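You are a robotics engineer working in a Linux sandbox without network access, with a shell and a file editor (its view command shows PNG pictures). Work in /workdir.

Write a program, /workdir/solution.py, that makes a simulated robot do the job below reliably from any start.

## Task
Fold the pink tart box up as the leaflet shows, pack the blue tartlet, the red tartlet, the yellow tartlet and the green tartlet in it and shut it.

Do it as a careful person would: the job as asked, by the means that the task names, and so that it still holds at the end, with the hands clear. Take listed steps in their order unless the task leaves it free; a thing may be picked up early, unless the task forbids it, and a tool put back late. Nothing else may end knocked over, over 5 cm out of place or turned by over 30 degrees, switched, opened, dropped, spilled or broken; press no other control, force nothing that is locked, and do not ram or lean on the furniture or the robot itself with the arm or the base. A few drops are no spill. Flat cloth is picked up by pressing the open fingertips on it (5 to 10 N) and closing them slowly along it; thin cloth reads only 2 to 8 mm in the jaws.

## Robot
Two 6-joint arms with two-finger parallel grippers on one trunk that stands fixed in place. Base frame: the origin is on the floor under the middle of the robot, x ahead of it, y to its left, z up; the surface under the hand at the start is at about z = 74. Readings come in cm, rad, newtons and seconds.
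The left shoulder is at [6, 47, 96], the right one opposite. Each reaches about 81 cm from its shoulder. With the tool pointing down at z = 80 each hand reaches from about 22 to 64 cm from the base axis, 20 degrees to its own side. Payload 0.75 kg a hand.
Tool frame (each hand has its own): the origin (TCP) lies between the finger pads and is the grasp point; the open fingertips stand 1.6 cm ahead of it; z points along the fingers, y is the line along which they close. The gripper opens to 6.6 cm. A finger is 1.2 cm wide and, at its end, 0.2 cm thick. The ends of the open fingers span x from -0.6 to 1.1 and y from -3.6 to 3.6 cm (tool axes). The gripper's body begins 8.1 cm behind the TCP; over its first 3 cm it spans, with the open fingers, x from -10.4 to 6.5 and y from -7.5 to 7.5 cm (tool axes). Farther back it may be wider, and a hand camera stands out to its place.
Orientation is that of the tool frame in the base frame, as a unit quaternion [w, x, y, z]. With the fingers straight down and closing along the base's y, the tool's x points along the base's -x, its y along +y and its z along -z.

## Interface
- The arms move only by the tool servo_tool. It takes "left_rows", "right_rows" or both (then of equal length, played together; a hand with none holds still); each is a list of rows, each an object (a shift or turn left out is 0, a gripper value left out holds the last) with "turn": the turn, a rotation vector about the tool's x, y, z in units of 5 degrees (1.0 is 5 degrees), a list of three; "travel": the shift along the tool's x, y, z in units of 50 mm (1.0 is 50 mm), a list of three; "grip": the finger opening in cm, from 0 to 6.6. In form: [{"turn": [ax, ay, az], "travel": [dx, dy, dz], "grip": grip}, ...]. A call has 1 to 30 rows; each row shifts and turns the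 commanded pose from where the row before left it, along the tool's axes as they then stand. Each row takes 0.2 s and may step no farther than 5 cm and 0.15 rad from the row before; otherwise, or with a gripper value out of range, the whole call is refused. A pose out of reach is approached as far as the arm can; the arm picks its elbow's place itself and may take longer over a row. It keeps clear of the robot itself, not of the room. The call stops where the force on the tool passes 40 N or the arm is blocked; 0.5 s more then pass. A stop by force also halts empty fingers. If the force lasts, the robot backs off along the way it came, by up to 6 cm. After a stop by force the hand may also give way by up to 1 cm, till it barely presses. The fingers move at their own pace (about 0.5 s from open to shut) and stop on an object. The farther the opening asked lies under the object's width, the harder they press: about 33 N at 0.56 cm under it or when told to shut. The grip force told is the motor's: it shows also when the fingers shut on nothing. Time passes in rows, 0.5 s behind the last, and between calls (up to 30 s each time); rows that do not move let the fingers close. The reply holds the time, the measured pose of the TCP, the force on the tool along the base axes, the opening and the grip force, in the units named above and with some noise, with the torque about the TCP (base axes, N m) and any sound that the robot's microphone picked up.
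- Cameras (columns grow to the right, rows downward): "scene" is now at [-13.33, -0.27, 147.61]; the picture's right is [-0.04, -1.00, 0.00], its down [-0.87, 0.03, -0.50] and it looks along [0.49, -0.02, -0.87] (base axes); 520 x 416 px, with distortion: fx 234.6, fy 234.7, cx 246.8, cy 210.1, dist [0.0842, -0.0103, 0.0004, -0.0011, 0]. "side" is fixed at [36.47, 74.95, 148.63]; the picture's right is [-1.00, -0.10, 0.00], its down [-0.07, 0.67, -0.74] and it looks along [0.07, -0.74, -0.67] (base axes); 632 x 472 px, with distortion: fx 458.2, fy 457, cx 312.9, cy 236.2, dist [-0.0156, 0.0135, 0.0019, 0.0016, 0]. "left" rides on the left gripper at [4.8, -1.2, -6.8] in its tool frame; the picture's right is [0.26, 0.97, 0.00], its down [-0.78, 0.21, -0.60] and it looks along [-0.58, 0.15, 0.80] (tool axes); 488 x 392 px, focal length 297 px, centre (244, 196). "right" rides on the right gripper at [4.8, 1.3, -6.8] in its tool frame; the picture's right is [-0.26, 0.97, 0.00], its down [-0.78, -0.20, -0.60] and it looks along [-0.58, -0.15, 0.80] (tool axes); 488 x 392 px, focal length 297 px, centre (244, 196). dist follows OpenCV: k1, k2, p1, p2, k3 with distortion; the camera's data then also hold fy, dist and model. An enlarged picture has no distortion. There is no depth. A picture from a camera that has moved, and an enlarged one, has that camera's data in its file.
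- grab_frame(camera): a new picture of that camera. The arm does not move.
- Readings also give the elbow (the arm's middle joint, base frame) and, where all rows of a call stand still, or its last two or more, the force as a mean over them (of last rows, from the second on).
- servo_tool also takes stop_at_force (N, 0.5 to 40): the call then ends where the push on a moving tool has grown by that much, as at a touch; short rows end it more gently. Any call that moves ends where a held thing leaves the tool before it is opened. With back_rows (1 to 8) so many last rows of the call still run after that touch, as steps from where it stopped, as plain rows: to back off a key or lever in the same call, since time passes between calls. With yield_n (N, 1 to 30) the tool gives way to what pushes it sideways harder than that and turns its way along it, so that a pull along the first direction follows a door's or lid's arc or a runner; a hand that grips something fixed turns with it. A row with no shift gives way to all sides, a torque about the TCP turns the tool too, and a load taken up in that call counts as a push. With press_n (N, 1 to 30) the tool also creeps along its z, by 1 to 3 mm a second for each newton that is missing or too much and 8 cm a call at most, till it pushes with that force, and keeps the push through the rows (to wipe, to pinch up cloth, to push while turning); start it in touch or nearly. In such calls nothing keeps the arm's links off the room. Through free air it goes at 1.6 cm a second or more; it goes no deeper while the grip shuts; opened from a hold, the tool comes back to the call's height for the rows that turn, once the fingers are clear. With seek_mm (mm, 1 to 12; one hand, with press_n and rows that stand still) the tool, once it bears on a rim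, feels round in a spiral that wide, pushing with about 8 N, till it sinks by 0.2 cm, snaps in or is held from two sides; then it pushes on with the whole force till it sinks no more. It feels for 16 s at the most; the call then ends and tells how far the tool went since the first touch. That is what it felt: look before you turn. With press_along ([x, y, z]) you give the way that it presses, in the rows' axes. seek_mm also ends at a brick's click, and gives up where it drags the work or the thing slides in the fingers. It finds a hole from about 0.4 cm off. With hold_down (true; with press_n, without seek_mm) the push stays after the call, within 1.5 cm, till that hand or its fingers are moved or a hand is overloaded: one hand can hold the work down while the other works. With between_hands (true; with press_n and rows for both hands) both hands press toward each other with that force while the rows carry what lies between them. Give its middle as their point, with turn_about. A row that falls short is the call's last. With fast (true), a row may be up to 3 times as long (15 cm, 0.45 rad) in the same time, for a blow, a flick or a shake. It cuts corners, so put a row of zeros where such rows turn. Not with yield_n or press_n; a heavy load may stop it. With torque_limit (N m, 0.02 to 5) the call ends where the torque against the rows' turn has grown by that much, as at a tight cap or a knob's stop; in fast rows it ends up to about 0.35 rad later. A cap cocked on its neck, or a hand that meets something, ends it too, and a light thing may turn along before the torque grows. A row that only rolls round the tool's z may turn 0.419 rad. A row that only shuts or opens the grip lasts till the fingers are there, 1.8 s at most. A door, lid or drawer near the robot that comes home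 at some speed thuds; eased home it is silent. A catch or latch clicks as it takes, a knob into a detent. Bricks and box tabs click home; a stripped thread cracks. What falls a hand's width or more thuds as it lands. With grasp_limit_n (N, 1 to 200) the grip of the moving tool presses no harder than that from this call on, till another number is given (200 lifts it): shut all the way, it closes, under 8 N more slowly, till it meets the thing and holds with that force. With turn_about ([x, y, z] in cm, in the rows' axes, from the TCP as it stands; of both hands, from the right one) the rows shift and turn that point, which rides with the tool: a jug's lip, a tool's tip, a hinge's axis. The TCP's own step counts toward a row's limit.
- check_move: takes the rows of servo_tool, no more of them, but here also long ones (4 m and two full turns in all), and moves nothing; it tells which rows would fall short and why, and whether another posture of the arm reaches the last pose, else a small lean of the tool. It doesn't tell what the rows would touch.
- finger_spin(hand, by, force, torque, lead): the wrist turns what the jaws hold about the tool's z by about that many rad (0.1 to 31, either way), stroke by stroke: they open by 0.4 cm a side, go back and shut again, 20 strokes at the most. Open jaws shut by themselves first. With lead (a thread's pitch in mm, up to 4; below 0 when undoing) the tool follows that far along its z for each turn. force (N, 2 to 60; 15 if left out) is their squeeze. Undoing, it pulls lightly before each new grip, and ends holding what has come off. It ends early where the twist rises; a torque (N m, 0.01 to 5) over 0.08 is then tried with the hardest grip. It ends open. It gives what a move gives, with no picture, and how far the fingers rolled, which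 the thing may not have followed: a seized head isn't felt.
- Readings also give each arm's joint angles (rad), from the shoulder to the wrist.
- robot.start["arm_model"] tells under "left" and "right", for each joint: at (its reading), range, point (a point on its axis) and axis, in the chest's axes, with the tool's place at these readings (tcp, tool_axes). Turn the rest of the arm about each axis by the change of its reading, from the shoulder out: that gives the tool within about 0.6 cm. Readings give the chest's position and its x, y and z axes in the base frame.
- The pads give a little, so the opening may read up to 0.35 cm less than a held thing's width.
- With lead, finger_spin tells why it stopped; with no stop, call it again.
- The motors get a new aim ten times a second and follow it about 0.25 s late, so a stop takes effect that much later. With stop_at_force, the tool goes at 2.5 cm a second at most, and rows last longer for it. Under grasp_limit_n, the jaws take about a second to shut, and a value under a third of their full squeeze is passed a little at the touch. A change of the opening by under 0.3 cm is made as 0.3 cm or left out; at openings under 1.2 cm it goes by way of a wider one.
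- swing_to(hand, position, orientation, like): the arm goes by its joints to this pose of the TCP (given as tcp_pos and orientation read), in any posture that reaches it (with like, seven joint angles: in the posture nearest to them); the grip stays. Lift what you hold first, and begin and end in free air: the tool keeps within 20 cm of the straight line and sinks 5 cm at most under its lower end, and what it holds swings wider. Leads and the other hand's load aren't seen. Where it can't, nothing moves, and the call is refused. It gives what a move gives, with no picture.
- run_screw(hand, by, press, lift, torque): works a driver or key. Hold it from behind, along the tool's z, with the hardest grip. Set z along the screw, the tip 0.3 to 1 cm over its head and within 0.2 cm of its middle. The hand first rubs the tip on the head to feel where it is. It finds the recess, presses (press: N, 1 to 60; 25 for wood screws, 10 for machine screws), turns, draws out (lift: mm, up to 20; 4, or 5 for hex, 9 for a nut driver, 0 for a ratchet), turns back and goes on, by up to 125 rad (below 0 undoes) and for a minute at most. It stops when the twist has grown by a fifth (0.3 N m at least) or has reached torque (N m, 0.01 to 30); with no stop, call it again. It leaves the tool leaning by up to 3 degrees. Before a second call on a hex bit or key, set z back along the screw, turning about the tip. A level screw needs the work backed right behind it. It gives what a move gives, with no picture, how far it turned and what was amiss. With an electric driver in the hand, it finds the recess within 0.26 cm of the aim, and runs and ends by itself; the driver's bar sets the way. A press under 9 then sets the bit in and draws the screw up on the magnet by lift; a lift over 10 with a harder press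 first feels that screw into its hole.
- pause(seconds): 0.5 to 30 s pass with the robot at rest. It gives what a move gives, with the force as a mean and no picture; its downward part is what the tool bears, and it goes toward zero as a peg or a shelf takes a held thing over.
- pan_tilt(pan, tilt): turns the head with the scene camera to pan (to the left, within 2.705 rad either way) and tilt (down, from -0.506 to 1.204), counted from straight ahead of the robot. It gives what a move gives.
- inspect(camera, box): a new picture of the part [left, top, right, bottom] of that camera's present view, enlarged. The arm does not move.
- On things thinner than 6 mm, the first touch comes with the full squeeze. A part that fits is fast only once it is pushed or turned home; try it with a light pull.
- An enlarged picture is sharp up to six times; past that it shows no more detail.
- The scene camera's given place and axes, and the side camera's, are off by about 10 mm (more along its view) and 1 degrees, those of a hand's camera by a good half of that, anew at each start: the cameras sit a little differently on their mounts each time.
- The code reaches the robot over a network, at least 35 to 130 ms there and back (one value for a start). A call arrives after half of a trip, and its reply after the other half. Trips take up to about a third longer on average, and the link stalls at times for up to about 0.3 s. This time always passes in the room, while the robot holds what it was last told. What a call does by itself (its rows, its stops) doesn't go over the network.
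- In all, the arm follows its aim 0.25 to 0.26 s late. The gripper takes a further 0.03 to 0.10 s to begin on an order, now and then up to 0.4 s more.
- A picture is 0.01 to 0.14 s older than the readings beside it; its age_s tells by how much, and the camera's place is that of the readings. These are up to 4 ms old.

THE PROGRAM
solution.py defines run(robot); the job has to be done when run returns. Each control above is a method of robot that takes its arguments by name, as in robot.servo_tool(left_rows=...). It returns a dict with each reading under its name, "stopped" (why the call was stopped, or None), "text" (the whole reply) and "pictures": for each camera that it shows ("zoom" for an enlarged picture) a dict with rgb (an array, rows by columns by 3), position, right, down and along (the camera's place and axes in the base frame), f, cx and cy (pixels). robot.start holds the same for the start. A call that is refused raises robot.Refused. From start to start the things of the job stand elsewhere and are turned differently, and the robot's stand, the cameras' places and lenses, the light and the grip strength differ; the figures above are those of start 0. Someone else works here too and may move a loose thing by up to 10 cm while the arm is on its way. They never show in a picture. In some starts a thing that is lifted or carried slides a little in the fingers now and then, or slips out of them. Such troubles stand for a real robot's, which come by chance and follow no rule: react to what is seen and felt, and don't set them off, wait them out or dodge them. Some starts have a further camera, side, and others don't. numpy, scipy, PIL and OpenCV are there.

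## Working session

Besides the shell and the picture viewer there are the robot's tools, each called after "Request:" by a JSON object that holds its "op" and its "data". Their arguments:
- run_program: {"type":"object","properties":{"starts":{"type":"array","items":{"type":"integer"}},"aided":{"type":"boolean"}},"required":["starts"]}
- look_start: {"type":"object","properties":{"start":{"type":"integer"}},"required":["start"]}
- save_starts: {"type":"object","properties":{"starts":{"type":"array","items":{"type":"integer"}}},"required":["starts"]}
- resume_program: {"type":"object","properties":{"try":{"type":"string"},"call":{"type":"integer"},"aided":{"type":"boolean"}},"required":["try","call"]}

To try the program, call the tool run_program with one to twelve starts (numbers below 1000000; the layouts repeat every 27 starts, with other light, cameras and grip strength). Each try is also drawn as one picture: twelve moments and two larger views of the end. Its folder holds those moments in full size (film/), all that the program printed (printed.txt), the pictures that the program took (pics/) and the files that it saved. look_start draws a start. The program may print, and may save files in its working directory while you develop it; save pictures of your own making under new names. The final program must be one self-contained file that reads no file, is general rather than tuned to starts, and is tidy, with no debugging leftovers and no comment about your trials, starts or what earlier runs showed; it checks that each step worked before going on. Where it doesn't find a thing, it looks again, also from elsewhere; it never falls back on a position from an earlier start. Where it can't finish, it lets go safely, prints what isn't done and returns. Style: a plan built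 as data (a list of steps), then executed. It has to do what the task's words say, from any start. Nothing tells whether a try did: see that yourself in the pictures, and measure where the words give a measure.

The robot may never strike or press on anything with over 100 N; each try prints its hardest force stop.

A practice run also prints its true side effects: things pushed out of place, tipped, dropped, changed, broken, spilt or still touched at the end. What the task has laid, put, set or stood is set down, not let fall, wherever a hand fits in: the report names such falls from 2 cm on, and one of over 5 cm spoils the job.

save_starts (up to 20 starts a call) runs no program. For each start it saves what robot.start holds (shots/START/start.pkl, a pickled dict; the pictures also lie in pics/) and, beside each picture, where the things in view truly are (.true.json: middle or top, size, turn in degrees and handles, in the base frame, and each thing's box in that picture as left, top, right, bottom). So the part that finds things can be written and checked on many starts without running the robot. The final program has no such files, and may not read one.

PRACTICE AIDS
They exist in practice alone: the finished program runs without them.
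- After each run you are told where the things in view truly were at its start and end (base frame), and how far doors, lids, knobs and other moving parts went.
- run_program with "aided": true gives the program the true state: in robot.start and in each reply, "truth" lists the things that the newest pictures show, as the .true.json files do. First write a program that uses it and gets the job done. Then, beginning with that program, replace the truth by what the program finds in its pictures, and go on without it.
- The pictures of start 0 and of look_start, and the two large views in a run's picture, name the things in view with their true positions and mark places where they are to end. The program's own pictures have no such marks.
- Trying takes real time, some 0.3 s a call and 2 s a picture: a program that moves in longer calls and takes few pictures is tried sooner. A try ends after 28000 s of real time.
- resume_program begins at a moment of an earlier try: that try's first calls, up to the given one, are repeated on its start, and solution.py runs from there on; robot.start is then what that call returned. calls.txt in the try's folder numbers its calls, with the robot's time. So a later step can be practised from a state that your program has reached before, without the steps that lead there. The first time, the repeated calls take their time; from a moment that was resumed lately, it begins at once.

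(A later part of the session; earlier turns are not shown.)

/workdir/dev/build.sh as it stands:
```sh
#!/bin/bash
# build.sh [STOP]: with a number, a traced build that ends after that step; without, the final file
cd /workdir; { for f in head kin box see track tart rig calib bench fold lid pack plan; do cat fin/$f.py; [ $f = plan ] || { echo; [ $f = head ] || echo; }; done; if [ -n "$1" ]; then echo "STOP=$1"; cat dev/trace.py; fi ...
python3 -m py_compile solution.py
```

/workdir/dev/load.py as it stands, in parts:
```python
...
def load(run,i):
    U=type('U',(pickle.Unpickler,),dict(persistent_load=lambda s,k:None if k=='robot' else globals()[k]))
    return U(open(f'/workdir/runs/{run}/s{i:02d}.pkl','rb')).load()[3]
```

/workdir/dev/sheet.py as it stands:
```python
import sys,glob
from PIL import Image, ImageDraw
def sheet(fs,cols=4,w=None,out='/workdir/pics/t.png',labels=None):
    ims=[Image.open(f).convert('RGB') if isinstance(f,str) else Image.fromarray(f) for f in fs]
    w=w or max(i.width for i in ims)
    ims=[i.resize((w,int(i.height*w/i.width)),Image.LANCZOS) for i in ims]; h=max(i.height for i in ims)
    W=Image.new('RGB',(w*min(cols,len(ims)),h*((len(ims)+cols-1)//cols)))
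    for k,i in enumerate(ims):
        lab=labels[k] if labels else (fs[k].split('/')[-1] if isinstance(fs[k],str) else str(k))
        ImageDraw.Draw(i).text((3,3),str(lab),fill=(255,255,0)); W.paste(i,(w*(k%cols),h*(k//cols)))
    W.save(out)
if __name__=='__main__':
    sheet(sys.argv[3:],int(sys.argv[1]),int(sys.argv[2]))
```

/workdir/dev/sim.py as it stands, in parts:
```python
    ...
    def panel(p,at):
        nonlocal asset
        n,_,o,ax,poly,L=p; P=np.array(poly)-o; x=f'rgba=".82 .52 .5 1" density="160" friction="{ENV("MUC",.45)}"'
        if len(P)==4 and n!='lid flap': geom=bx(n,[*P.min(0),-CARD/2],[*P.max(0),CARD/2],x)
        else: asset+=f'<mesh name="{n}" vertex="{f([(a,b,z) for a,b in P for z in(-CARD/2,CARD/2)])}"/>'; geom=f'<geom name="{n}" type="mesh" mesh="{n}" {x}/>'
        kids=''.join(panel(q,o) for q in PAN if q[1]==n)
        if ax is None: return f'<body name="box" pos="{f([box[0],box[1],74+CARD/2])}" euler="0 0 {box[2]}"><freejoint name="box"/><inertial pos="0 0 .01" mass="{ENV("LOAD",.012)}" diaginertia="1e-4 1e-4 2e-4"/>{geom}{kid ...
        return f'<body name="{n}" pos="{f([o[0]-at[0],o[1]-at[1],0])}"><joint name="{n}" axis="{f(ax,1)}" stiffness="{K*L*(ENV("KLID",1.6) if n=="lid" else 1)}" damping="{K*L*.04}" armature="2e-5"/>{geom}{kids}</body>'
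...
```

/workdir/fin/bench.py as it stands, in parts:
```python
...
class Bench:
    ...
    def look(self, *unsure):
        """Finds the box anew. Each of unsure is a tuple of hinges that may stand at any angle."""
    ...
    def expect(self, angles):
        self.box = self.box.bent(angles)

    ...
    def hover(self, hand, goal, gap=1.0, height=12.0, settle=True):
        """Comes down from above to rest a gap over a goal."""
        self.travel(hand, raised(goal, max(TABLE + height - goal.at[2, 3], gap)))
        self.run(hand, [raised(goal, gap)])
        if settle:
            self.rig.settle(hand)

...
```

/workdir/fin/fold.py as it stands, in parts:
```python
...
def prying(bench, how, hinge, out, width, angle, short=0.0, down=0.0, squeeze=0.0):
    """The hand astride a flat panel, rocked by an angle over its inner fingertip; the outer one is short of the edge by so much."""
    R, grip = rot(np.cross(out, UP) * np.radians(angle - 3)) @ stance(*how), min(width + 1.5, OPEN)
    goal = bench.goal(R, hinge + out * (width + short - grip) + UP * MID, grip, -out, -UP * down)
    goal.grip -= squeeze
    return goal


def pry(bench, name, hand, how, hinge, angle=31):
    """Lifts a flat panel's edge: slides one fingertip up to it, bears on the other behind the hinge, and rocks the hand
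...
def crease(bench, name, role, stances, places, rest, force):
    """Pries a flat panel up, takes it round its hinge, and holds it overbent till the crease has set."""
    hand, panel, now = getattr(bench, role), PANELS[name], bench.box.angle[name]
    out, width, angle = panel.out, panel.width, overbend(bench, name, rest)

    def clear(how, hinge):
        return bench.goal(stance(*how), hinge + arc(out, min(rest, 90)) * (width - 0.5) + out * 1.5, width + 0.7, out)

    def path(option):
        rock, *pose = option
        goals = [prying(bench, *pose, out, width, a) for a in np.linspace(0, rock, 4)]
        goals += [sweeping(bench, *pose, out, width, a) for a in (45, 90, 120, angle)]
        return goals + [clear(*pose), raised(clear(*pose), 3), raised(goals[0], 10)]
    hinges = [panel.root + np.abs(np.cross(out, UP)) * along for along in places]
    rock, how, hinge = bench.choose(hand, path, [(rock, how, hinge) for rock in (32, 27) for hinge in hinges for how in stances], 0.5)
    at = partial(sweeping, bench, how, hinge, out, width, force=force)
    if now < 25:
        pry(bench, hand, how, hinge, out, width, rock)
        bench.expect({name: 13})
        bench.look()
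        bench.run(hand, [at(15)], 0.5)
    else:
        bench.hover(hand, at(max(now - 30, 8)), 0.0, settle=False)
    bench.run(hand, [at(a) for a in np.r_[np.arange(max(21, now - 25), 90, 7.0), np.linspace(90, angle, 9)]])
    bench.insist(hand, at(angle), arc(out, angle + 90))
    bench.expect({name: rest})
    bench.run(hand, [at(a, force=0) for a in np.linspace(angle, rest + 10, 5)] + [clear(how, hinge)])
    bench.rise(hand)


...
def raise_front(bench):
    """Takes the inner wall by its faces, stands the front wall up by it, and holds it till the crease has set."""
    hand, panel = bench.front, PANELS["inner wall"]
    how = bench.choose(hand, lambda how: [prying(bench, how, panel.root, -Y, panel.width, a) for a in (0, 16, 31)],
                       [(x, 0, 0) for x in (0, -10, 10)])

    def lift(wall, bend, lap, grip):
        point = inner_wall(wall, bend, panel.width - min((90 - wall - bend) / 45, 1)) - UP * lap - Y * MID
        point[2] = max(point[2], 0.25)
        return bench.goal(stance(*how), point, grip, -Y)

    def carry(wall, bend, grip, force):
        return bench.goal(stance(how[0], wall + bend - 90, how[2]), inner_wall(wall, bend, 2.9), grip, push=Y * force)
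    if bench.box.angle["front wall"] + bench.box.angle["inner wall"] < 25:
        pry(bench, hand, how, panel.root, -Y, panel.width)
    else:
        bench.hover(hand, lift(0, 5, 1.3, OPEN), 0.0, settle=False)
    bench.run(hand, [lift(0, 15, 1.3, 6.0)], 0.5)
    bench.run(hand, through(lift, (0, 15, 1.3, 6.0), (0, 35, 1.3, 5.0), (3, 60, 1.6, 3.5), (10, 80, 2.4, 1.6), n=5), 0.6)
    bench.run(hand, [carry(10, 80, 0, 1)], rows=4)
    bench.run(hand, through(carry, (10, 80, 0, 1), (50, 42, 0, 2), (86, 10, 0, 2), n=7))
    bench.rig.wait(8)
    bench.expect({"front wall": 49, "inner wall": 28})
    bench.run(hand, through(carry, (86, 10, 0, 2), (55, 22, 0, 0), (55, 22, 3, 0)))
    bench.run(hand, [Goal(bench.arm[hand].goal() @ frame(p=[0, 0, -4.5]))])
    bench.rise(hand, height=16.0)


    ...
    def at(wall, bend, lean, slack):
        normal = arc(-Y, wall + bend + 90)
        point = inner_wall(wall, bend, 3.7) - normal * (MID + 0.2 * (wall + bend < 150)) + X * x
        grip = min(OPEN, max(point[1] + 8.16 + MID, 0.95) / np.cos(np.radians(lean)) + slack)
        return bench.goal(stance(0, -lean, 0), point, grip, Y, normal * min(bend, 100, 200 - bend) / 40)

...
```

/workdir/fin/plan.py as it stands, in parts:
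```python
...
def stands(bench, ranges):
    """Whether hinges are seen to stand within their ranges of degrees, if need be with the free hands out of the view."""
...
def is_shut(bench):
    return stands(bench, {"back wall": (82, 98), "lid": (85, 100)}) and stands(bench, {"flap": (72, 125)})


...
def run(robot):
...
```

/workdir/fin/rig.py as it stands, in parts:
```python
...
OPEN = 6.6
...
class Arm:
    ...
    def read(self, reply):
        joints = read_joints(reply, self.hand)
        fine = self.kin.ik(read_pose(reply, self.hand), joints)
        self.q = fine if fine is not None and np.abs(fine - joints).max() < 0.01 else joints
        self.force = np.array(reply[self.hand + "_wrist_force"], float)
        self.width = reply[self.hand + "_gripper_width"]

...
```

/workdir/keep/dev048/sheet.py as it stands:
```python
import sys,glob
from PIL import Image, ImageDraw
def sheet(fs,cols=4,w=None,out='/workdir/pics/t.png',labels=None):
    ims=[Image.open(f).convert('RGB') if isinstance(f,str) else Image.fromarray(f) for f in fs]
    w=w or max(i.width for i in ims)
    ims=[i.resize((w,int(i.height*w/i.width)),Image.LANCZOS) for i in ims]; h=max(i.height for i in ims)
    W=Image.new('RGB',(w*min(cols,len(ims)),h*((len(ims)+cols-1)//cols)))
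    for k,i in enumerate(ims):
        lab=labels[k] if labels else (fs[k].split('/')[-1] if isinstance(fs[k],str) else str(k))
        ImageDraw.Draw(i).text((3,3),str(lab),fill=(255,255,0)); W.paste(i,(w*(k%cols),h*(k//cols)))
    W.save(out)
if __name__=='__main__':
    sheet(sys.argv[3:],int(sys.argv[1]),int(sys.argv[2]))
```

```bash
cd /workdir && python3 - <<'EOF'
def sub(path, old, new):
    s=open(path).read(); assert s.count(old)==1,(path,old,s.count(old)); open(path,'w').write(s.replace(old,new))
sub('fin/fold.py','''        pry(bench, hand, how, hinge, out, width, rock)
        bench.expect({name: 13})
        bench.look()
        bench.run(hand, [at(15)], 0.5)
    else:
        bench.hover(hand, at(max(now - 30, 8)), 0.0, settle=False)
''','''        pry(bench, name, hand, how, hinge, rock)
        bench.expect({name: max(bench.box.angle[name], 13)})
        bench.look()
    else:
        bench.hover(hand, prying(bench, how, hinge, out, width, 2, 0.5) if now < 60 else at(now - 30), 0.0)
    bench.run(hand, [at(max(now - 30, 15))], 0.5)
''')
sub('fin/fold.py','''        pry(bench, hand, how, panel.root, -Y, panel.width)
    else:
        bench.hover(hand, lift(0, 5, 1.3, OPEN), 0.0, settle=False)
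''','''        pry(bench, "inner wall", hand, how, panel.root)
    else:
        bench.hover(hand, prying(bench, how, panel.root, -Y, panel.width, 2, 0.5), 0.0)
''')
sub('fin/plan.py','''{"back wall": (82, 98), "lid": (85, 100)}) and stands(bench, {"flap": (72, 125)})''','''{"back wall": (82, 98), "lid": (88, 100)}) and stands(bench, {"flap": (45, 135)})''')
EOF
grep -h "shut the lid\|ll and shut\|d shut the" runs/06*/log.txt runs/058*/log.txt runs/055*/log.txt | head -50
```

```text
20 #596 t1276 l and shut the lid  bw=88(88) lid=94(94) flap=100(86) fw=99(98) nw=105(89) 39.6,-4.1,361 
20 #594 t1188 l and shut the lid  bw=87(88) lid=95(94) flap=88(86) fw=97(98) nw=92(90) 40.1,-3.3,363 
20 #537 t1167 l and shut the lid  bw=88(88) lid=93(94) flap=88(85) fw=98(98) nw=92(91) 39.6,-4.2,-2 
20 #563 t1104 l and shut the lid  bw=88(88) lid=94(94) flap=88(86) fw=98(97) nw=90(89) 39.2,4.2,179 
20 #643 t1355 l and shut the lid  bw=88(88) lid=94(94) flap=88(86) fw=99(98) nw=91(90) 39.1,-3.2,-1 
20 #559 t1138 l and shut the lid  bw=87(88) lid=94(94) flap=80(86) fw=99(98) nw=93(91) 39.6,3.9,177 
20 #515 t1101 l and shut the lid  bw=88(88) lid=94(94) flap=88(86) fw=100(98) nw=90(89) 40.4,-3.5,4 
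20 #541 t1183 l and shut the lid  bw=89(88) lid=94(94) flap=88(86) fw=97(96) nw=89(88) 39.2,-3.9,-2 
20 #633 t1381 l and shut the lid  bw=88(88) lid=92(94) flap=88(86) fw=99(98) nw=89(88) 39.6,-3.4,361 
20 #604 t1257 l and shut the lid  bw=88(88) lid=94(93) flap=88(86) fw=98(97) nw=91(90) 39.5,-4.0,3 
20 #642 t1318 l and shut the lid  bw=88(88) lid=94(94) flap=88(86) fw=96(95) nw=90(88) 38.0,-3.8,361 
20 #646 t1404 l and shut the lid x2 bw=87(88) lid=92(94) flap=100(85) fw=98(97) nw=90(90) 39.8,-5.0,3 
20 #598 t1204 l and shut the lid  bw=88(88) lid=94(94) flap=88(86) fw=97(97) nw=91(89) 39.6,-4.4,362 
20 #597 t1227 l and shut the lid  bw=88(88) lid=94(94) flap=90(85) fw=98(98) nw=94(92) 40.0,-4.4,1 
20 #579 t1168 l and shut the lid  bw=88(88) lid=94(94) flap=100(85) fw=99(98) nw=89(88) 38.7,-3.7,1 
20 #527 t1101 l and shut the lid  bw=88(88) lid=92(94) flap=110(85) fw=99(99) nw=91(90) 39.6,-4.0,1 
20 #680 t1392 l and shut the lid  bw=88(88) lid=93(94) flap=90(85) fw=99(98) nw=90(89) 39.6,-4.0,-3 
20 #529 t1096 l and shut the lid  bw=88(88) lid=93(94) flap=100(85) fw=97(96) nw=92(91) 39.3,-4.0,360 
20 #632 t1308 l and shut the lid  bw=88(88) lid=93(94) flap=92(86) fw=98(97) nw=90(88) 39.1,-3.7,-3 
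20 #564 t1149 l and shut the lid  bw=87(88) lid=93(93) flap=93(87) fw=98(97) nw=89(89) 39.5,-4.3,3 
20 #535 t1156 l and shut the lid  bw=88(88) lid=92(94) flap=100(85) fw=99(98) nw=92(91) 40.5,-3.8,362 
20 #526 t1085 l and shut the lid  bw=88(88) lid=94(94) flap=88(86) fw=99(97) nw=90(89) 39.2,-3.6,360 
20 #798 t1629 l and shut the lid  bw=88(88) lid=94(94) flap=88(86) fw=99(97) nw=91(89) 38.3,-4.4,362 
20 #563 t1137 l and shut the lid  bw=88(88) lid=94(94) flap=88(86) fw=96(96) nw=94(90) 39.6,4.8,179 
20 #561 t1140 l and shut the lid  bw=88(88) lid=95(94) flap=88(86) fw=100(99) nw=90(89) 40.0,-3.9,3 
20 #530 t1096 l and shut the lid  bw=88(88) lid=92(93) flap=88(87) fw=100(99) nw=93(89) 39.2,-4.2,0 
20 #627 t1275 l and shut the lid  bw=88(88) lid=93(94) flap=87(86) fw=98(97) nw=94(89) 39.3,-3.9,359 
20 #591 t1218 l and shut the lid  bw=88(88) lid=95(94) flap=88(86) fw=99(98) nw=90(89) 39.6,-3.8,359 
20 #554 t1145 l and shut the lid  bw=88(88) lid=92(94) flap=87(85) fw=98(97) nw=92(89) 40.2,-4.0,-2 
20 #555 t1138 l and shut the lid  bw=88(88) lid=92(94) flap=88(86) fw=96(95) nw=92(89) 39.6,-4.0,2 
20 #760 t1585 l and shut the lid  bw=88(88) lid=94(94) flap=88(86) fw=97(96) nw=89(89) 40.2,-3.4,362 
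20 #669 t1342 l and shut the lid  bw=88(88) lid=95(94) flap=88(86) fw=98(97) nw=91(90) 38.4,-3.2,361 
20 #692 t1508 l and shut the lid  bw=88(88) lid=94(94) flap=88(85) fw=97(95) nw=89(88) 39.3,-4.1,0 
```

```bash
cd /workdir && ls shots/0 shots/0/pics && python3 -c "
import json
d=json.load(open('shots/0/pics/000_scene.true.json'))
for t in (d if isinstance(d,list) else d.get('things',d)): print(str(t)[:330])
"; ls runs | tail -15; ls runs/061_start304
```

```text
shots/0:
pics
start.pkl

shots/0/pics:
000_left.json
000_left.png
000_left.true.json
000_right.json
000_right.png
000_right.true.json
000_scene.json
000_scene.png
000_scene.true.json
000_side.json
000_side.png
000_side.true.json
{'name': 'pink tart box', 'centre': [41.4, -17.4, 74.1], 'size': [16.3, 16.3, 0.3], 'yaw': -6.0, 'tilt': 0, 'foot_top_z': [74.0, 74.3], 'box': [262, 164, 306, 201]}
{'name': 'blue tartlet', 'centre': [41.5, 23.2, 75.4], 'size': [5.4, 5.4, 2.9], 'yaw': -20.0, 'tilt': 0, 'foot_top_z': [74.0, 76.9], 'box': [169, 175, 186, 189]}
{'name': 'pink tart box inside', 'top': [41.4, -17.2, 74.3], 'size': [13.6, 12.6], 'yaw': -6.0}
{'name': 'red tartlet', 'centre': [43.9, 36.4, 75.4], 'size': [5.4, 5.4, 2.9], 'yaw': 59.0, 'tilt': 0, 'foot_top_z': [74.0, 76.9], 'box': [134, 170, 151, 185]}
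{'name': 'yellow tartlet', 'centre': [28.6, -50.3, 75.4], 'size': [5.4, 5.4, 2.9], 'yaw': -179.0, 'tilt': 0, 'foot_top_z': [74.0, 76.9], 'box': [372, 200, 391, 216]}
{'name': 'green tartlet', 'centre': [59.4, -36.7, 75.4], 'size': [5.4, 5.4, 2.9], 'yaw': -41.0, 'tilt': 0, 'foot_top_z': [74.0, 76.9], 'box': [318, 140, 333, 152]}
{'name': 'pink tart box front wall', 'centre': [40.3, -28.4, 74.1], 'moves': 'turns', 'axis': [-1.0, 0.1, 0.0], 'pivot': [40.6, -25.5, 74.1], 'now': -0.0, 'shut_open': [90.0, 0.0], 'box': [305, 166, 322, 203]}
{'name': 'pink tart box wall top', 'centre': [40.0, -31.5, 74.1], 'moves': 'turns', 'axis': [-1.0, 0.1, 0.0], 'pivot': [40.0, -31.2, 74.1], 'now': -0.0, 'shut_open': [90.0, 0.0], 'box': [319, 169, 324, 202]}
{'name': 'pink tart box left lid wing', 'centre': [33.7, 5.4, 74.1], 'handles': [[32.0, 6.9, 74.1]], 'moves': 'turns', 'axis': [0.1, 1.0, 0.0], 'pivot': [35.9, 4.8, 74.1], 'now': 0.0, 'shut_open': [90.0, 0.0], 'box': [207, 194, 245, 206]}
{'name': 'pink tart box inner wall', 'centre': [39.7, -34.7, 74.1], 'handles': [[39.5, -36.6, 74.1]], 'moves': 'turns', 'axis': [-1.0, 0.1, 0.0], 'pivot': [40.0, -31.8, 74.1], 'now': -0.0, 'shut_open': [90.0, 0.0], 'box': [321, 169, 340, 202]}
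{'name': 'pink tart box left front ear', 'centre': [29.4, -27.0, 74.1], 'handles': [[30.3, -29.3, 74.1]], 'moves': 'turns', 'axis': [-1.0, 0.1, 0.0], 'pivot': [29.6, -24.1, 74.1], 'now': -0.0, 'shut_open': [90.0, 0.0], 'box': [305, 202, 323, 216]}
{'name': 'pink tart box left back ear', 'centre': [31.5, -5.6, 74.1], 'handles': [[32.9, -3.4, 74.1]], 'moves': 'turns', 'axis': [1.0, -0.1, 0.0], 'pivot': [31.2, -8.5, 74.1], 'now': 0.0, 'shut_open': [90.0, 0.0], 'box': [246, 197, 263, 212]}
{'name': 'pink tart box left side', 'centre': [30.4, -16.3, 74.1], 'moves': 'turns', 'axis': [0.1, 1.0, 0.0], 'pivot': [33.3, -16.6, 74.1], 'now': -0.0, 'shut_open': [90.0, 0.0], 'box': [262, 198, 306, 215]}
{'name': 'pink tart box right front ear', 'centre': [51.3, -29.2, 74.1], 'handles': [[50.6, -31.4, 74.1]], 'moves': 'turns', 'axis': [-1.0, 0.1, 0.0], 'pivot': [51.6, -26.3, 74.1], 'now': -0.0, 'shut_open': [90.0, 0.0], 'box': [303, 157, 318, 167]}
{'name': 'pink tart box lid', 'centre': [43.5, 4.0, 74.1], 'moves': 'turns', 'axis': [1.0, -0.1, 0.0], 'pivot': [42.8, -3.6, 74.1], 'now': 0.0, 'shut_open': [90.0, 0.0], 'box': [206, 162, 249, 197]}
{'name': 'pink tart box right side', 'centre': [52.4, -18.5, 74.1], 'moves': 'turns', 'axis': [-0.1, -1.0, 0.0], 'pivot': [49.5, -18.2, 74.1], 'now': -0.0, 'shut_open': [90.0, 0.0], 'box': [264, 154, 304, 167]}
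058_start7
059_start7
060_start301
061_start298
061_start299
061_start300
061_start302
061_start303
061_start304
061_start305
061_start306
061_start307
061_start310
061_start317
061_start320
calls.txt
film
film.png
log.txt
pics
printed.txt
s00.npy
s00.pkl
s01.npy
s01.pkl
s02.npy
s02.pkl
s03.npy
s03.pkl
s04.npy
s04.pkl
s05.npy
s05.pkl
s06.npy
s06.pkl
s07.npy
s07.pkl
s08.npy
s08.pkl
s09.npy
s09.pkl
s10.npy
s10.pkl
s11.npy
s11.pkl
s12.npy
s12.pkl
s13.npy
s13.pkl
s14.npy
s14.pkl
s15.npy
s15.pkl
s16.npy
s16.pkl
s17.npy
s17.pkl
s18.npy
s18.pkl
s19.npy
s19.pkl
s20.npy
s20.pkl
solution.py
trace.txt
```

View /workdir/start0/pics/000_scene.png

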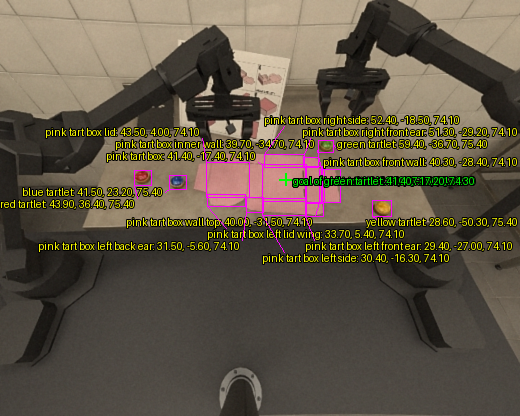

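```bash
cd /workdir && ls pics | head -50; ls runs | head -20; ls runs/001*/pics | head -20
```

```text
all_scene.png
t.png
003_start3
004_start3
005_start3
005_start9
006_start24
006_start25
006_start3
007_start24
008_start24
009_start24
010_start24
011_start24
012_start25
012_start3
012_start9
014_start106
014_start133
014_start25
014_start52
014_start79ls: cannot access 'runs/001*/pics': No such file or directory
```

```bash
cd /workdir && ls runs/003_start3/pics runs/004_start3/pics runs/005_start3/pics | head -60; ls snap keep dev
```

```text
runs/003_start3/pics:
000_left.json
000_left.png
000_right.json
000_right.png
000_scene.json
000_scene.png
000_side.json
000_side.png
001_zoom.json
001_zoom.png
002_zoom.json
002_zoom.png
003_zoom.json
003_zoom.png
004_zoom.json
004_zoom.png
005_zoom.json
005_zoom.png
006_zoom.json
006_zoom.png
007_zoom.json
007_zoom.png

runs/004_start3/pics:
000_left.json
000_left.png
000_right.json
000_right.png
000_scene.json
000_scene.png
000_side.json
000_side.png
034_left.json
034_left.png

runs/005_start3/pics:
000_left.json
000_left.png
000_right.json
000_right.png
000_scene.json
000_scene.png
000_side.json
000_side.png
dev:
blank.py
build.sh
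calib.py
dbg.py
dry.py
e1.py
e10.py
e2.py
e3.py
e3b.py
e4.py
e5.py
e6.py
e7.py
e8.py
e9.py
fit0.py
hook
ids.py
kin.py
last.sh
lint.py
load.py
logs.sh
look.py
mk.sh
mkids.py
moves.py
old_shut.txt
peek.py
probe_body.py
prystat.py
raw.py
resume
rig.py
scanset.py
sheet.py
sim.py
slackfit.py
stub.py
t.sh
t_pry.py
t_sync.py
tart.py
trace.py

keep:
dev048
fin052
fin055
fin058
fin061
solution052_traced.py

snap:
bears.pkl
fears.pkl
flap.pkl
front.pkl
held.pkl
hold2.pkl
hold3.pkl
hold4.pkl
latch.pkl
lift.pkl
pack.pkl
reflap.pkl
roll.pkl
shift.pkl
shut.pkl
sides.pkl
test.pkl
wings.pkl
```

```bash
cd /workdir && python3 dev/sheet.py 3 480 runs/003_start3/pics/00[1-7]_zoom.png
```

```text
(no output)
```

View /workdir/pics/t.png

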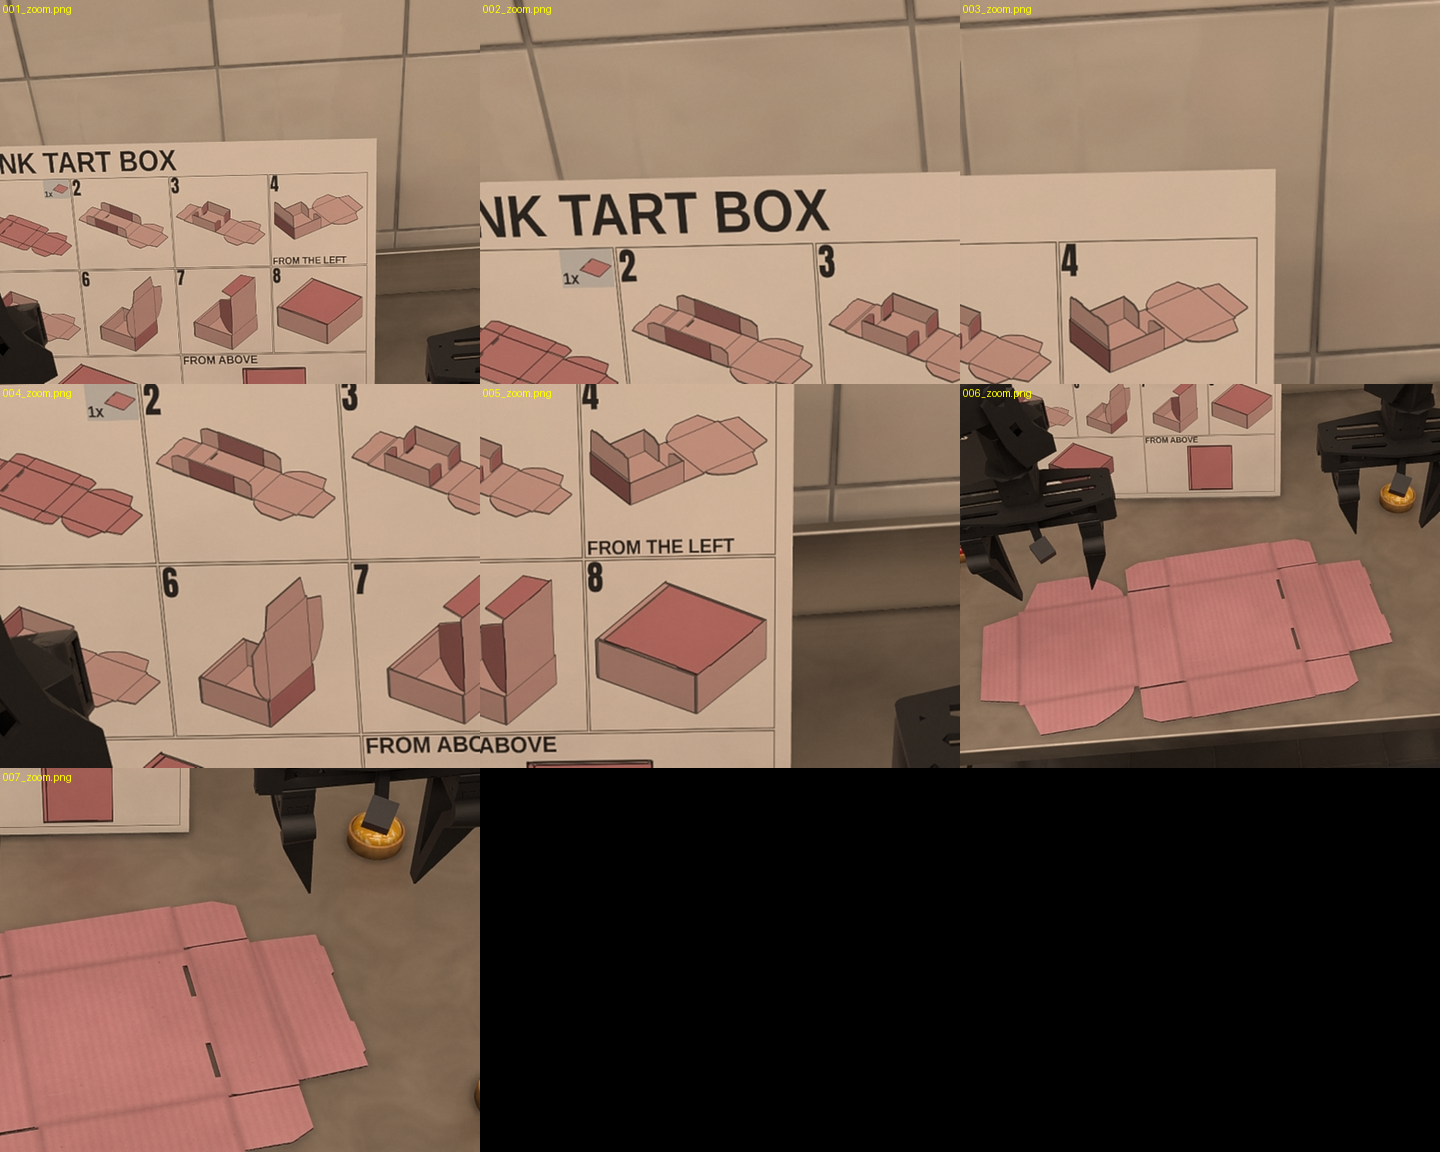

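```bash
cd /workdir && dev/build.sh 99 && time K=0.011 LOAD=.1 NOEW=1 BOX="(39.8,-4,0.026)" python3 dev/sim.py 25 2>&1 | tail -40
```

```text
0 #1 t7 start  39.8,-4.0,2 
1 #5 t7 skip  39.8,-4.0,2 
   plan blue [40.7 36.2] 0.95 left 0 0 0 [41. 41.] 1s
   plan red [49.4 30.6] 0.92 left 0 0 0 [51. 37.] 1s
2 #6 t51 ets out of the way  39.8,-4.0,2 
3 #39 t74 y the blank square  39.8,-4.0,2 
4 #52 t74 skip  39.8,-4.0,2 
5 #53 t129 ld up the far side  fs=93(93) 39.7,-4.1,1 
6 #85 t171 d up the near side  ns=90(90) 39.7,-4.1,1 
7 #108 t203  the far front ear  ffe=90(90) 39.7,-4.1,1 
8 #123 t234 the near front ear  nfe=88(88) 39.7,-4.0,1 
9 #138 t291 n the far back ear  fbe=91(91) 39.6,-3.9,1 
10 #163 t322  the near back ear  nbe=89(89) 39.6,-3.9,1 
11 #178 t392  up the front wall  frw=36(36) 39.6,-3.9,1 
   #218 servo_tool ['heard: a click']
12 #208 t443  and lock its tabs  frw=90(90) wt=90(90) iw=90(90) bw=0(0) 39.6,-3.8,1 
13 #233 t529 rease the far wing  fw=94(94) 40.1,-2.3,2 
14 #277 t573 ease the near wing  nw=96(96) 40.1,-2.3,2 
15 #301 t618 crease the flap  flap=57(57) 40.0,-2.4,1 
   plan blue [41. 41.] 1.14 left 20 40 0 [43.17 -4.69] 1s
16 #326 t660 k the blue tartlet  40.0,-2.8,2 
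   plan red [51. 37.] 1.05 left 10 0 30 [36.97 -4.91] 1s
17 #348 t691 ck the red tartlet  39.9,-2.8,2 
   plan yellow [ 31.8 -40.3] 1.18 right 10 60 70 [36.65  1.39] 1s
18 #367 t720 the yellow tartlet  39.9,-2.8,2 
   plan green [ 42.1 -41.3] 1.13 right 20 40 -10 [42.85  1.61] 0s
19 #386 t750  the green tartlet  39.9,-2.9,2 
   again ns=91 nfe=88 nbe=89 fs=93 ffe=90 fbe=91 frw=90 wt=90 iw=90 bw=51 lid=39 flap=63 nw=96 fw=94
20 #405 t955 l and shut the lid x2 bw=88(88) lid=89(89) flap=89(89) fw=94(94) nw=96(96) 41.2,-5.7,-4 
== sim 25 time 955 calls 480 pics 0 real 144
real	2m25.049s
user	2m24.783s
sys	0m0.180s
```

```bash
cd /workdir && dev/build.sh && python3 dev/lint.py; wc -l solution.py; grep -n "truth\|open(" solution.py
```

```text
1927 lines; longest 136 ; over 140: 0 ; over 150: 0
1926 solution.py
```

Request:
{"op": "run_program", "data": {"starts": [1000,1001,1002,1003,1004,1005,1006,1007,1008,1009], "aided": false}}

```text
start 1000: the program ran to its end; ended at 1050 s after 523 calls; force stops 0; side effects: none; picture: runs/062_start1000/film.png
truly, at the start (base frame, cm): pink tart box middle [40.1, -1.3, 74.1], turned -14.0 degrees; blue tartlet middle [33.8, 50.8, 75.4], turned -109.0 degrees; pink tart box inside top [40.1, -1.1, 74.3], turned -14.0 degrees; red tartlet middle [49.9, 40.7, 75.4], turned -149.0 degrees; yellow tartlet middle [58.0, -27.2, 75.4], turned -144.0 degrees; green tartlet middle [35.5, -32.6, 75.4], turned -6.0 degrees; pink tart box lid flap middle [47.7, 29.3, 74.1], turned to 0.0 degrees (shut 90.0, open 0.0); pink tart box wall top middle [36.7, -15.1, 74.1], turned to -0.0 degrees (shut 90.0, open 0.0); pink tart box lid middle [45.3, 19.6, 74.1], turned to 0.0 degrees (shut 90.0, open 0.0);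 pink tart box front wall middle [37.4, -12.0, 74.1], turned to -0.0 degrees (shut 90.0, open 0.0); pink tart box inner wall middle [35.9, -18.2, 74.1], turned to -0.0 degrees (shut 90.0, open 0.0); pink tart box left front ear middle [26.8, -9.1, 74.1], turned to -0.0 degrees (shut 90.0, open 0.0); pink tart box left lid wing middle [35.7, 22.3, 74.1], turned to 0.0 degrees (shut 90.0, open 0.0); pink tart box right lid wing middle [55.0, 17.5, 74.1], turned to 0.0 degrees (shut 90.0, open 0.0); pink tart box right front ear middle [48.2, -14.4, 74.1], turned to -0.0 degrees (shut 90.0, open 0.0); pink tart box left side middle [29.4, 1.3, 74.1], turned to -0.0 degrees (shut 90.0, open 0.0)
truly, at the end (base frame, cm): pink tart box middle [40.3, -3.1, 74.1], turned 1.0 degrees; blue tartlet middle [43.3, -4.7, 75.7], turned 141.0 degrees; red tartlet middle [37.0, -5.1, 75.7], turned -159.0 degrees; yellow tartlet middle [36.9, 0.9, 75.7], turned 141.0 degrees; pink tart box wall top middle [40.4, -11.0, 79.8], turned to 92.7 degrees (shut 90.0, open 0.0); pink tart box left front ear middle [35.2, -11.0, 77.0], turned to 89.6 degrees (shut 90.0, open 0.0); pink tart box front wall middle [40.5, -11.3, 77.0], turned to 89.5 degrees (shut 90.0, open 0.0); pink tart box inner wall middle [40.4, -10.6, 77.0], turned to 86.6 degrees (shut 90.0, open 0.0); pink tart box lid flap middle [40.4, -10.1, 76.8], turned to 85.4 degrees (shut 90.0, open 0.0); pink tart box left back ear middle [35.0, 4.6, 77.0], turned to 90.0 degrees (shut 90.0, open 0.0); pink tart box left side middle [32.2, -3.2, 77.0], turned to 90.2 degrees (shut 90.0, open 0.0); pink tart box back wall middle [40.2, 5.2, 77.0], turned to 87.9 degrees (shut 90.0, open 0.0); pink tart box left lid wing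 middle [32.6, -2.8, 77.3], turned to 88.6 degrees (shut 90.0, open 0.0); pink tart box lid middle [40.3, -2.4, 79.5], turned to 94.4 degrees (shut 90.0, open 0.0)
truly, parts that move: pink tart box lid flap turns from 90 (shut) to 0 (open) degrees: 0 at the start, 0 to 124.5 on the way, 85.4 at the end; pink tart box wall top turns from 90 (shut) to 0 (open) degrees: -0 at the start, -0 to 94.2 on the way, 92.7 at the end; pink tart box lid turns from 90 (shut) to 0 (open) degrees: 0 at the start, -0.4 to 94.4 on the way, 94.4 at the end; pink tart box front wall turns from 90 (shut) to 0 (open) degrees: -0 at the start, -0.2 to 90.5 on the way, 89.5 at the end; pink tart box inner wall turns from 90 (shut) to 0 (open) degrees: -0 at the start, -0 to 133.1 on the way, 86.6 at the end; pink tart box left front ear turns from 90 (shut) to 0 (open) degrees: -0 at the start, -65.5 to 156.2 on the way, 89.6 at the end; pink tart box left lid wing turns from 90 (shut) to 0 (open) degrees: 0 at the start, 0 to 161.6 on the way, 88.6 at the end; pink tart box right lid wing turns from 90 (shut) to 0 (open) degrees: 0 at the start, 0 to 166.7 on the way, 97.9 at the end
The box is folded, packed and shut.

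start 1001: the program ran to its end; ended at 1092 s after 568 calls; force stops 0; side effects: none; picture: runs/062_start1001/film.png
truly, at the start (base frame, cm): pink tart box middle [45.0, 8.9, 74.1], turned -35.0 degrees; blue tartlet middle [37.8, 38.3, 75.4], turned 127.0 degrees; pink tart box inside top [45.1, 9.1, 74.3], turned -35.0 degrees; red tartlet middle [56.2, 46.1, 75.4], turned -152.0 degrees; yellow tartlet middle [32.4, -28.7, 75.4], turned -178.0 degrees; green tartlet middle [47.2, -22.0, 75.4], turned -22.0 degrees; pink tart box inner wall middle [35.1, -5.3, 74.1], turned to -0.0 degrees (shut 90.0, open 0.0); pink tart box wall top middle [36.9, -2.7, 74.1], turned to -0.0 degrees (shut 90.0, open 0.0); pink tart box front wall middle [38.7, -0.1, 74.1], turned to -0.0 degrees (shut 90.0, open 0.0); pink tart box right front ear middle [47.9, -6.2, 74.1], turned to -0.0 degrees (shut 90.0, open 0.0); pink tart box left front ear middle [29.9, 6.4, 74.1], turned to -0.0 degrees (shut 90.0, open 0.0); pink tart box left side middle [36.0, 15.2, 74.1], turned to -0.0 degrees (shut 90.0, open 0.0); pink tart box left back ear middle [42.2, 24.0, 74.1], turned to 0.0 degrees (shut 90.0, open 0.0); pink tart box right side middle [54.1, 2.6, 74.1], turned to -0.0 degrees (shut 90.0, open 0.0); pink tart box back wall middle [51.3, 18.0, 74.1], turned to -0.0 degrees (shut 90.0, open 0.0); pink tart box left lid wing middle [49.4, 32.5, 74.1], turned to 0.0 degrees (shut 90.0, open 0.0)
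truly, at the end (base frame, cm): pink tart box middle [40.2, -3.6, 74.1], turned 0.0 degrees; blue tartlet middle [43.2, -5.4, 75.7], turned 37.0 degrees; pink tart box inside top [40.2, -3.4, 74.3], turned 0.0 degrees; red tartlet middle [36.9, -5.6, 75.7], turned -172.0 degrees; yellow tartlet middle [36.9, 0.7, 75.7], turned -115.0 degrees; green tartlet middle [43.3, 0.9, 75.7], turned -5.0 degrees; pink tart box wall top middle [40.2, -11.5, 79.8], turned to 92.6 degrees (shut 90.0, open 0.0); pink tart box left front ear middle [35.0, -11.5, 77.0], turned to 89.6 degrees (shut 90.0, open 0.0); pink tart box front wall middle [40.2, -11.8, 77.0], turned to 89.5 degrees (shut 90.0, open 0.0); pink tart box inner wall middle [40.2, -11.1, 77.0], turned to 86.7 degrees (shut 90.0, open 0.0); pink tart box lid flap middle [40.2, -10.6, 77.1], turned to 86.4 degrees (shut 90.0, open 0.0); pink tart box right front ear middle [45.4, -11.4, 77.0], turned to 89.6 degrees (shut 90.0, open 0.0); pink tart box left back ear middle [34.9, 4.2, 77.0], turned to 90.0 degrees (shut 90.0, open 0.0); pink tart box back wall middle [40.2, 4.7, 77.0], turned to 87.9 degrees (shut 90.0, open 0.0); pink tart box right back ear middle [45.4, 4.2, 77.0], turned to 89.8 degrees (shut 90.0, open 0.0); pink tart box left side middle [32.0, -3.6, 77.0], turned to 89.7 degrees (shut 90.0, open 0.0)
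truly, parts that move: pink tart box inner wall turns from 90 (shut) to 0 (open) degrees: -0 at the start, -0 to 134.6 on the way, 86.7 at the end; pink tart box wall top turns from 90 (shut) to 0 (open) degrees: -0 at the start, -0 to 94.1 on the way, 92.6 at the end; pink tart box front wall turns from 90 (shut) to 0 (open) degrees: -0 at the start, -0.1 to 90.5 on the way, 89.5 at the end; pink tart box right front ear turns from 90 (shut) to 0 (open) degrees: -0 at the start, -70.6 to 155.9 on the way, 89.6 at the end; pink tart box left front ear turns from 90 (shut) to 0 (open) degrees: -0 at the start, -51.8 to 155.2 on the way, 89.6 at the end; pink tart box left side turns from 90 (shut) to 0 (open) degrees: -0 at the start, -0 to 152.8 on the way, 89.7 at the end; pink tart box left back ear turns from 90 (shut) to 0 (open) degrees: 0 at the start, -51.7 to 156.7 on the way, 90 at the end; pink tart box right side turns from 90 (shut) to 0 (open) degrees: -0 at the start, -0 to 158.8 on the way, 89.7 at the end
The box is folded, packed and shut.

start 1002: the program ran to its end; ended at 1101 s after 538 calls; force stops 0; side effects: none; picture: runs/062_start1002/film.png
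truly, at the start (base frame, cm): pink tart box middle [45.4, -3.6, 74.1], turned 6.0 degrees; blue tartlet middle [52.4, 38.6, 75.4], turned -179.0 degrees; pink tart box inside top [45.4, -3.4, 74.3], turned 6.0 degrees; red tartlet middle [63.2, 35.9, 75.4], turned 110.0 degrees; yellow tartlet middle [67.1, -30.8, 75.4], turned -153.0 degrees; green tartlet middle [35.6, -34.9, 75.4], turned 57.0 degrees; pink tart box left lid wing middle [33.3, 17.1, 74.1], turned to 0.0 degrees (shut 90.0, open 0.0); pink tart box left back ear middle [33.4, 5.9, 74.1], turned to 0.0 degrees (shut 90.0, open 0.0); pink tart box lid middle [43.1, 17.8, 74.1], turned to 0.0 degrees (shut 90.0, open 0.0); pink tart box back wall middle [44.3, 7.4, 74.1], turned to -0.0 degrees (shut 90.0, open 0.0); pink tart box left side middle [34.5, -4.8, 74.1], turned to -0.0 degrees (shut 90.0, open 0.0); pink tart box lid flap middle [42.1, 27.8, 74.1], turned to 0.0 degrees (shut 90.0, open 0.0); pink tart box left front ear middle [35.7, -15.5, 74.1], turned to -0.0 degrees (shut 90.0, open 0.0); pink tart box right lid wing middle [52.9, 19.2, 74.1], turned to 0.0 degrees (shut 90.0, open 0.0); pink tart box right back ear middle [55.2, 8.3, 74.1], turned to 0.0 degrees (shut 90.0, open 0.0); pink tart box front wall middle [46.6, -14.5, 74.1], turned to -0.0 degrees (shut 90.0, open 0.0)
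truly, at the end (base frame, cm): pink tart box middle [40.6, -3.9, 74.1], turned 4.0 degrees; blue tartlet middle [43.7, -5.6, 75.7], turned 117.0 degrees; pink tart box inside top [40.6, -3.8, 74.3], turned 4.0 degrees; red tartlet middle [37.5, -6.1, 75.7], turned 99.0 degrees; yellow tartlet middle [43.3, 0.4, 75.7], turned -115.0 degrees; green tartlet middle [36.7, 0.2, 75.7], turned 122.0 degrees; pink tart box wall top middle [41.1, -11.8, 79.8], turned to 92.4 degrees (shut 90.0, open 0.0); pink tart box left front ear middle [35.9, -12.1, 77.0], turned to 89.6 degrees (shut 90.0, open 0.0); pink tart box front wall middle [41.2, -12.1, 77.0], turned to 89.5 degrees (shut 90.0, open 0.0); pink tart box inner wall middle [41.1, -11.4, 77.0], turned to 86.9 degrees (shut 90.0, open 0.0); pink tart box lid flap middle [41.1, -10.9, 76.8], turned to 85.4 degrees (shut 90.0, open 0.0); pink tart box right front ear middle [46.3, -11.4, 77.0], turned to 89.6 degrees (shut 90.0, open 0.0); pink tart box left side middle [32.4, -4.5, 77.0], turned to 89.9 degrees (shut 90.0, open 0.0); pink tart box left lid wing middle [32.9, -4.0, 77.3], turned to 90.0 degrees (shut 90.0, open 0.0); pink tart box lid middle [40.5, -3.2, 79.5], turned to 94.4 degrees (shut 90.0, open 0.0); pink tart box back wall middle [40.0, 4.3, 77.0], turned to 88.0 degrees (shut 90.0, open 0.0)
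truly, parts that move: pink tart box left lid wing turns from 90 (shut) to 0 (open) degrees: 0 at the start, 0 to 164.5 on the way, 90 at the end; pink tart box left back ear turns from 90 (shut) to 0 (open) degrees: 0 at the start, -53.3 to 154.2 on the way, 90.1 at the end; pink tart box lid turns from 90 (shut) to 0 (open) degrees: 0 at the start, -0.4 to 94.4 on the way, 94.4 at the end; pink tart box back wall turns from 90 (shut) to 0 (open) degrees: -0 at the start, -0.2 to 90.5 on the way, 88 at the end; pink tart box left side turns from 90 (shut) to 0 (open) degrees: -0 at the start, -0 to 153.4 on the way, 89.9 at the end; pink tart box lid flap turns from 90 (shut) to 0 (open) degrees: 0 at the start, 0 to 126.2 on the way, 85.4 at the end; pink tart box left front ear turns from 90 (shut) to 0 (open) degrees: -0 at the start, -53.3 to 156.2 on the way, 89.6 at the end; pink tart box right lid wing turns from 90 (shut) to 0 (open) degrees: 0 at the start, 0 to 167.8 on the way, 98.2 at the end
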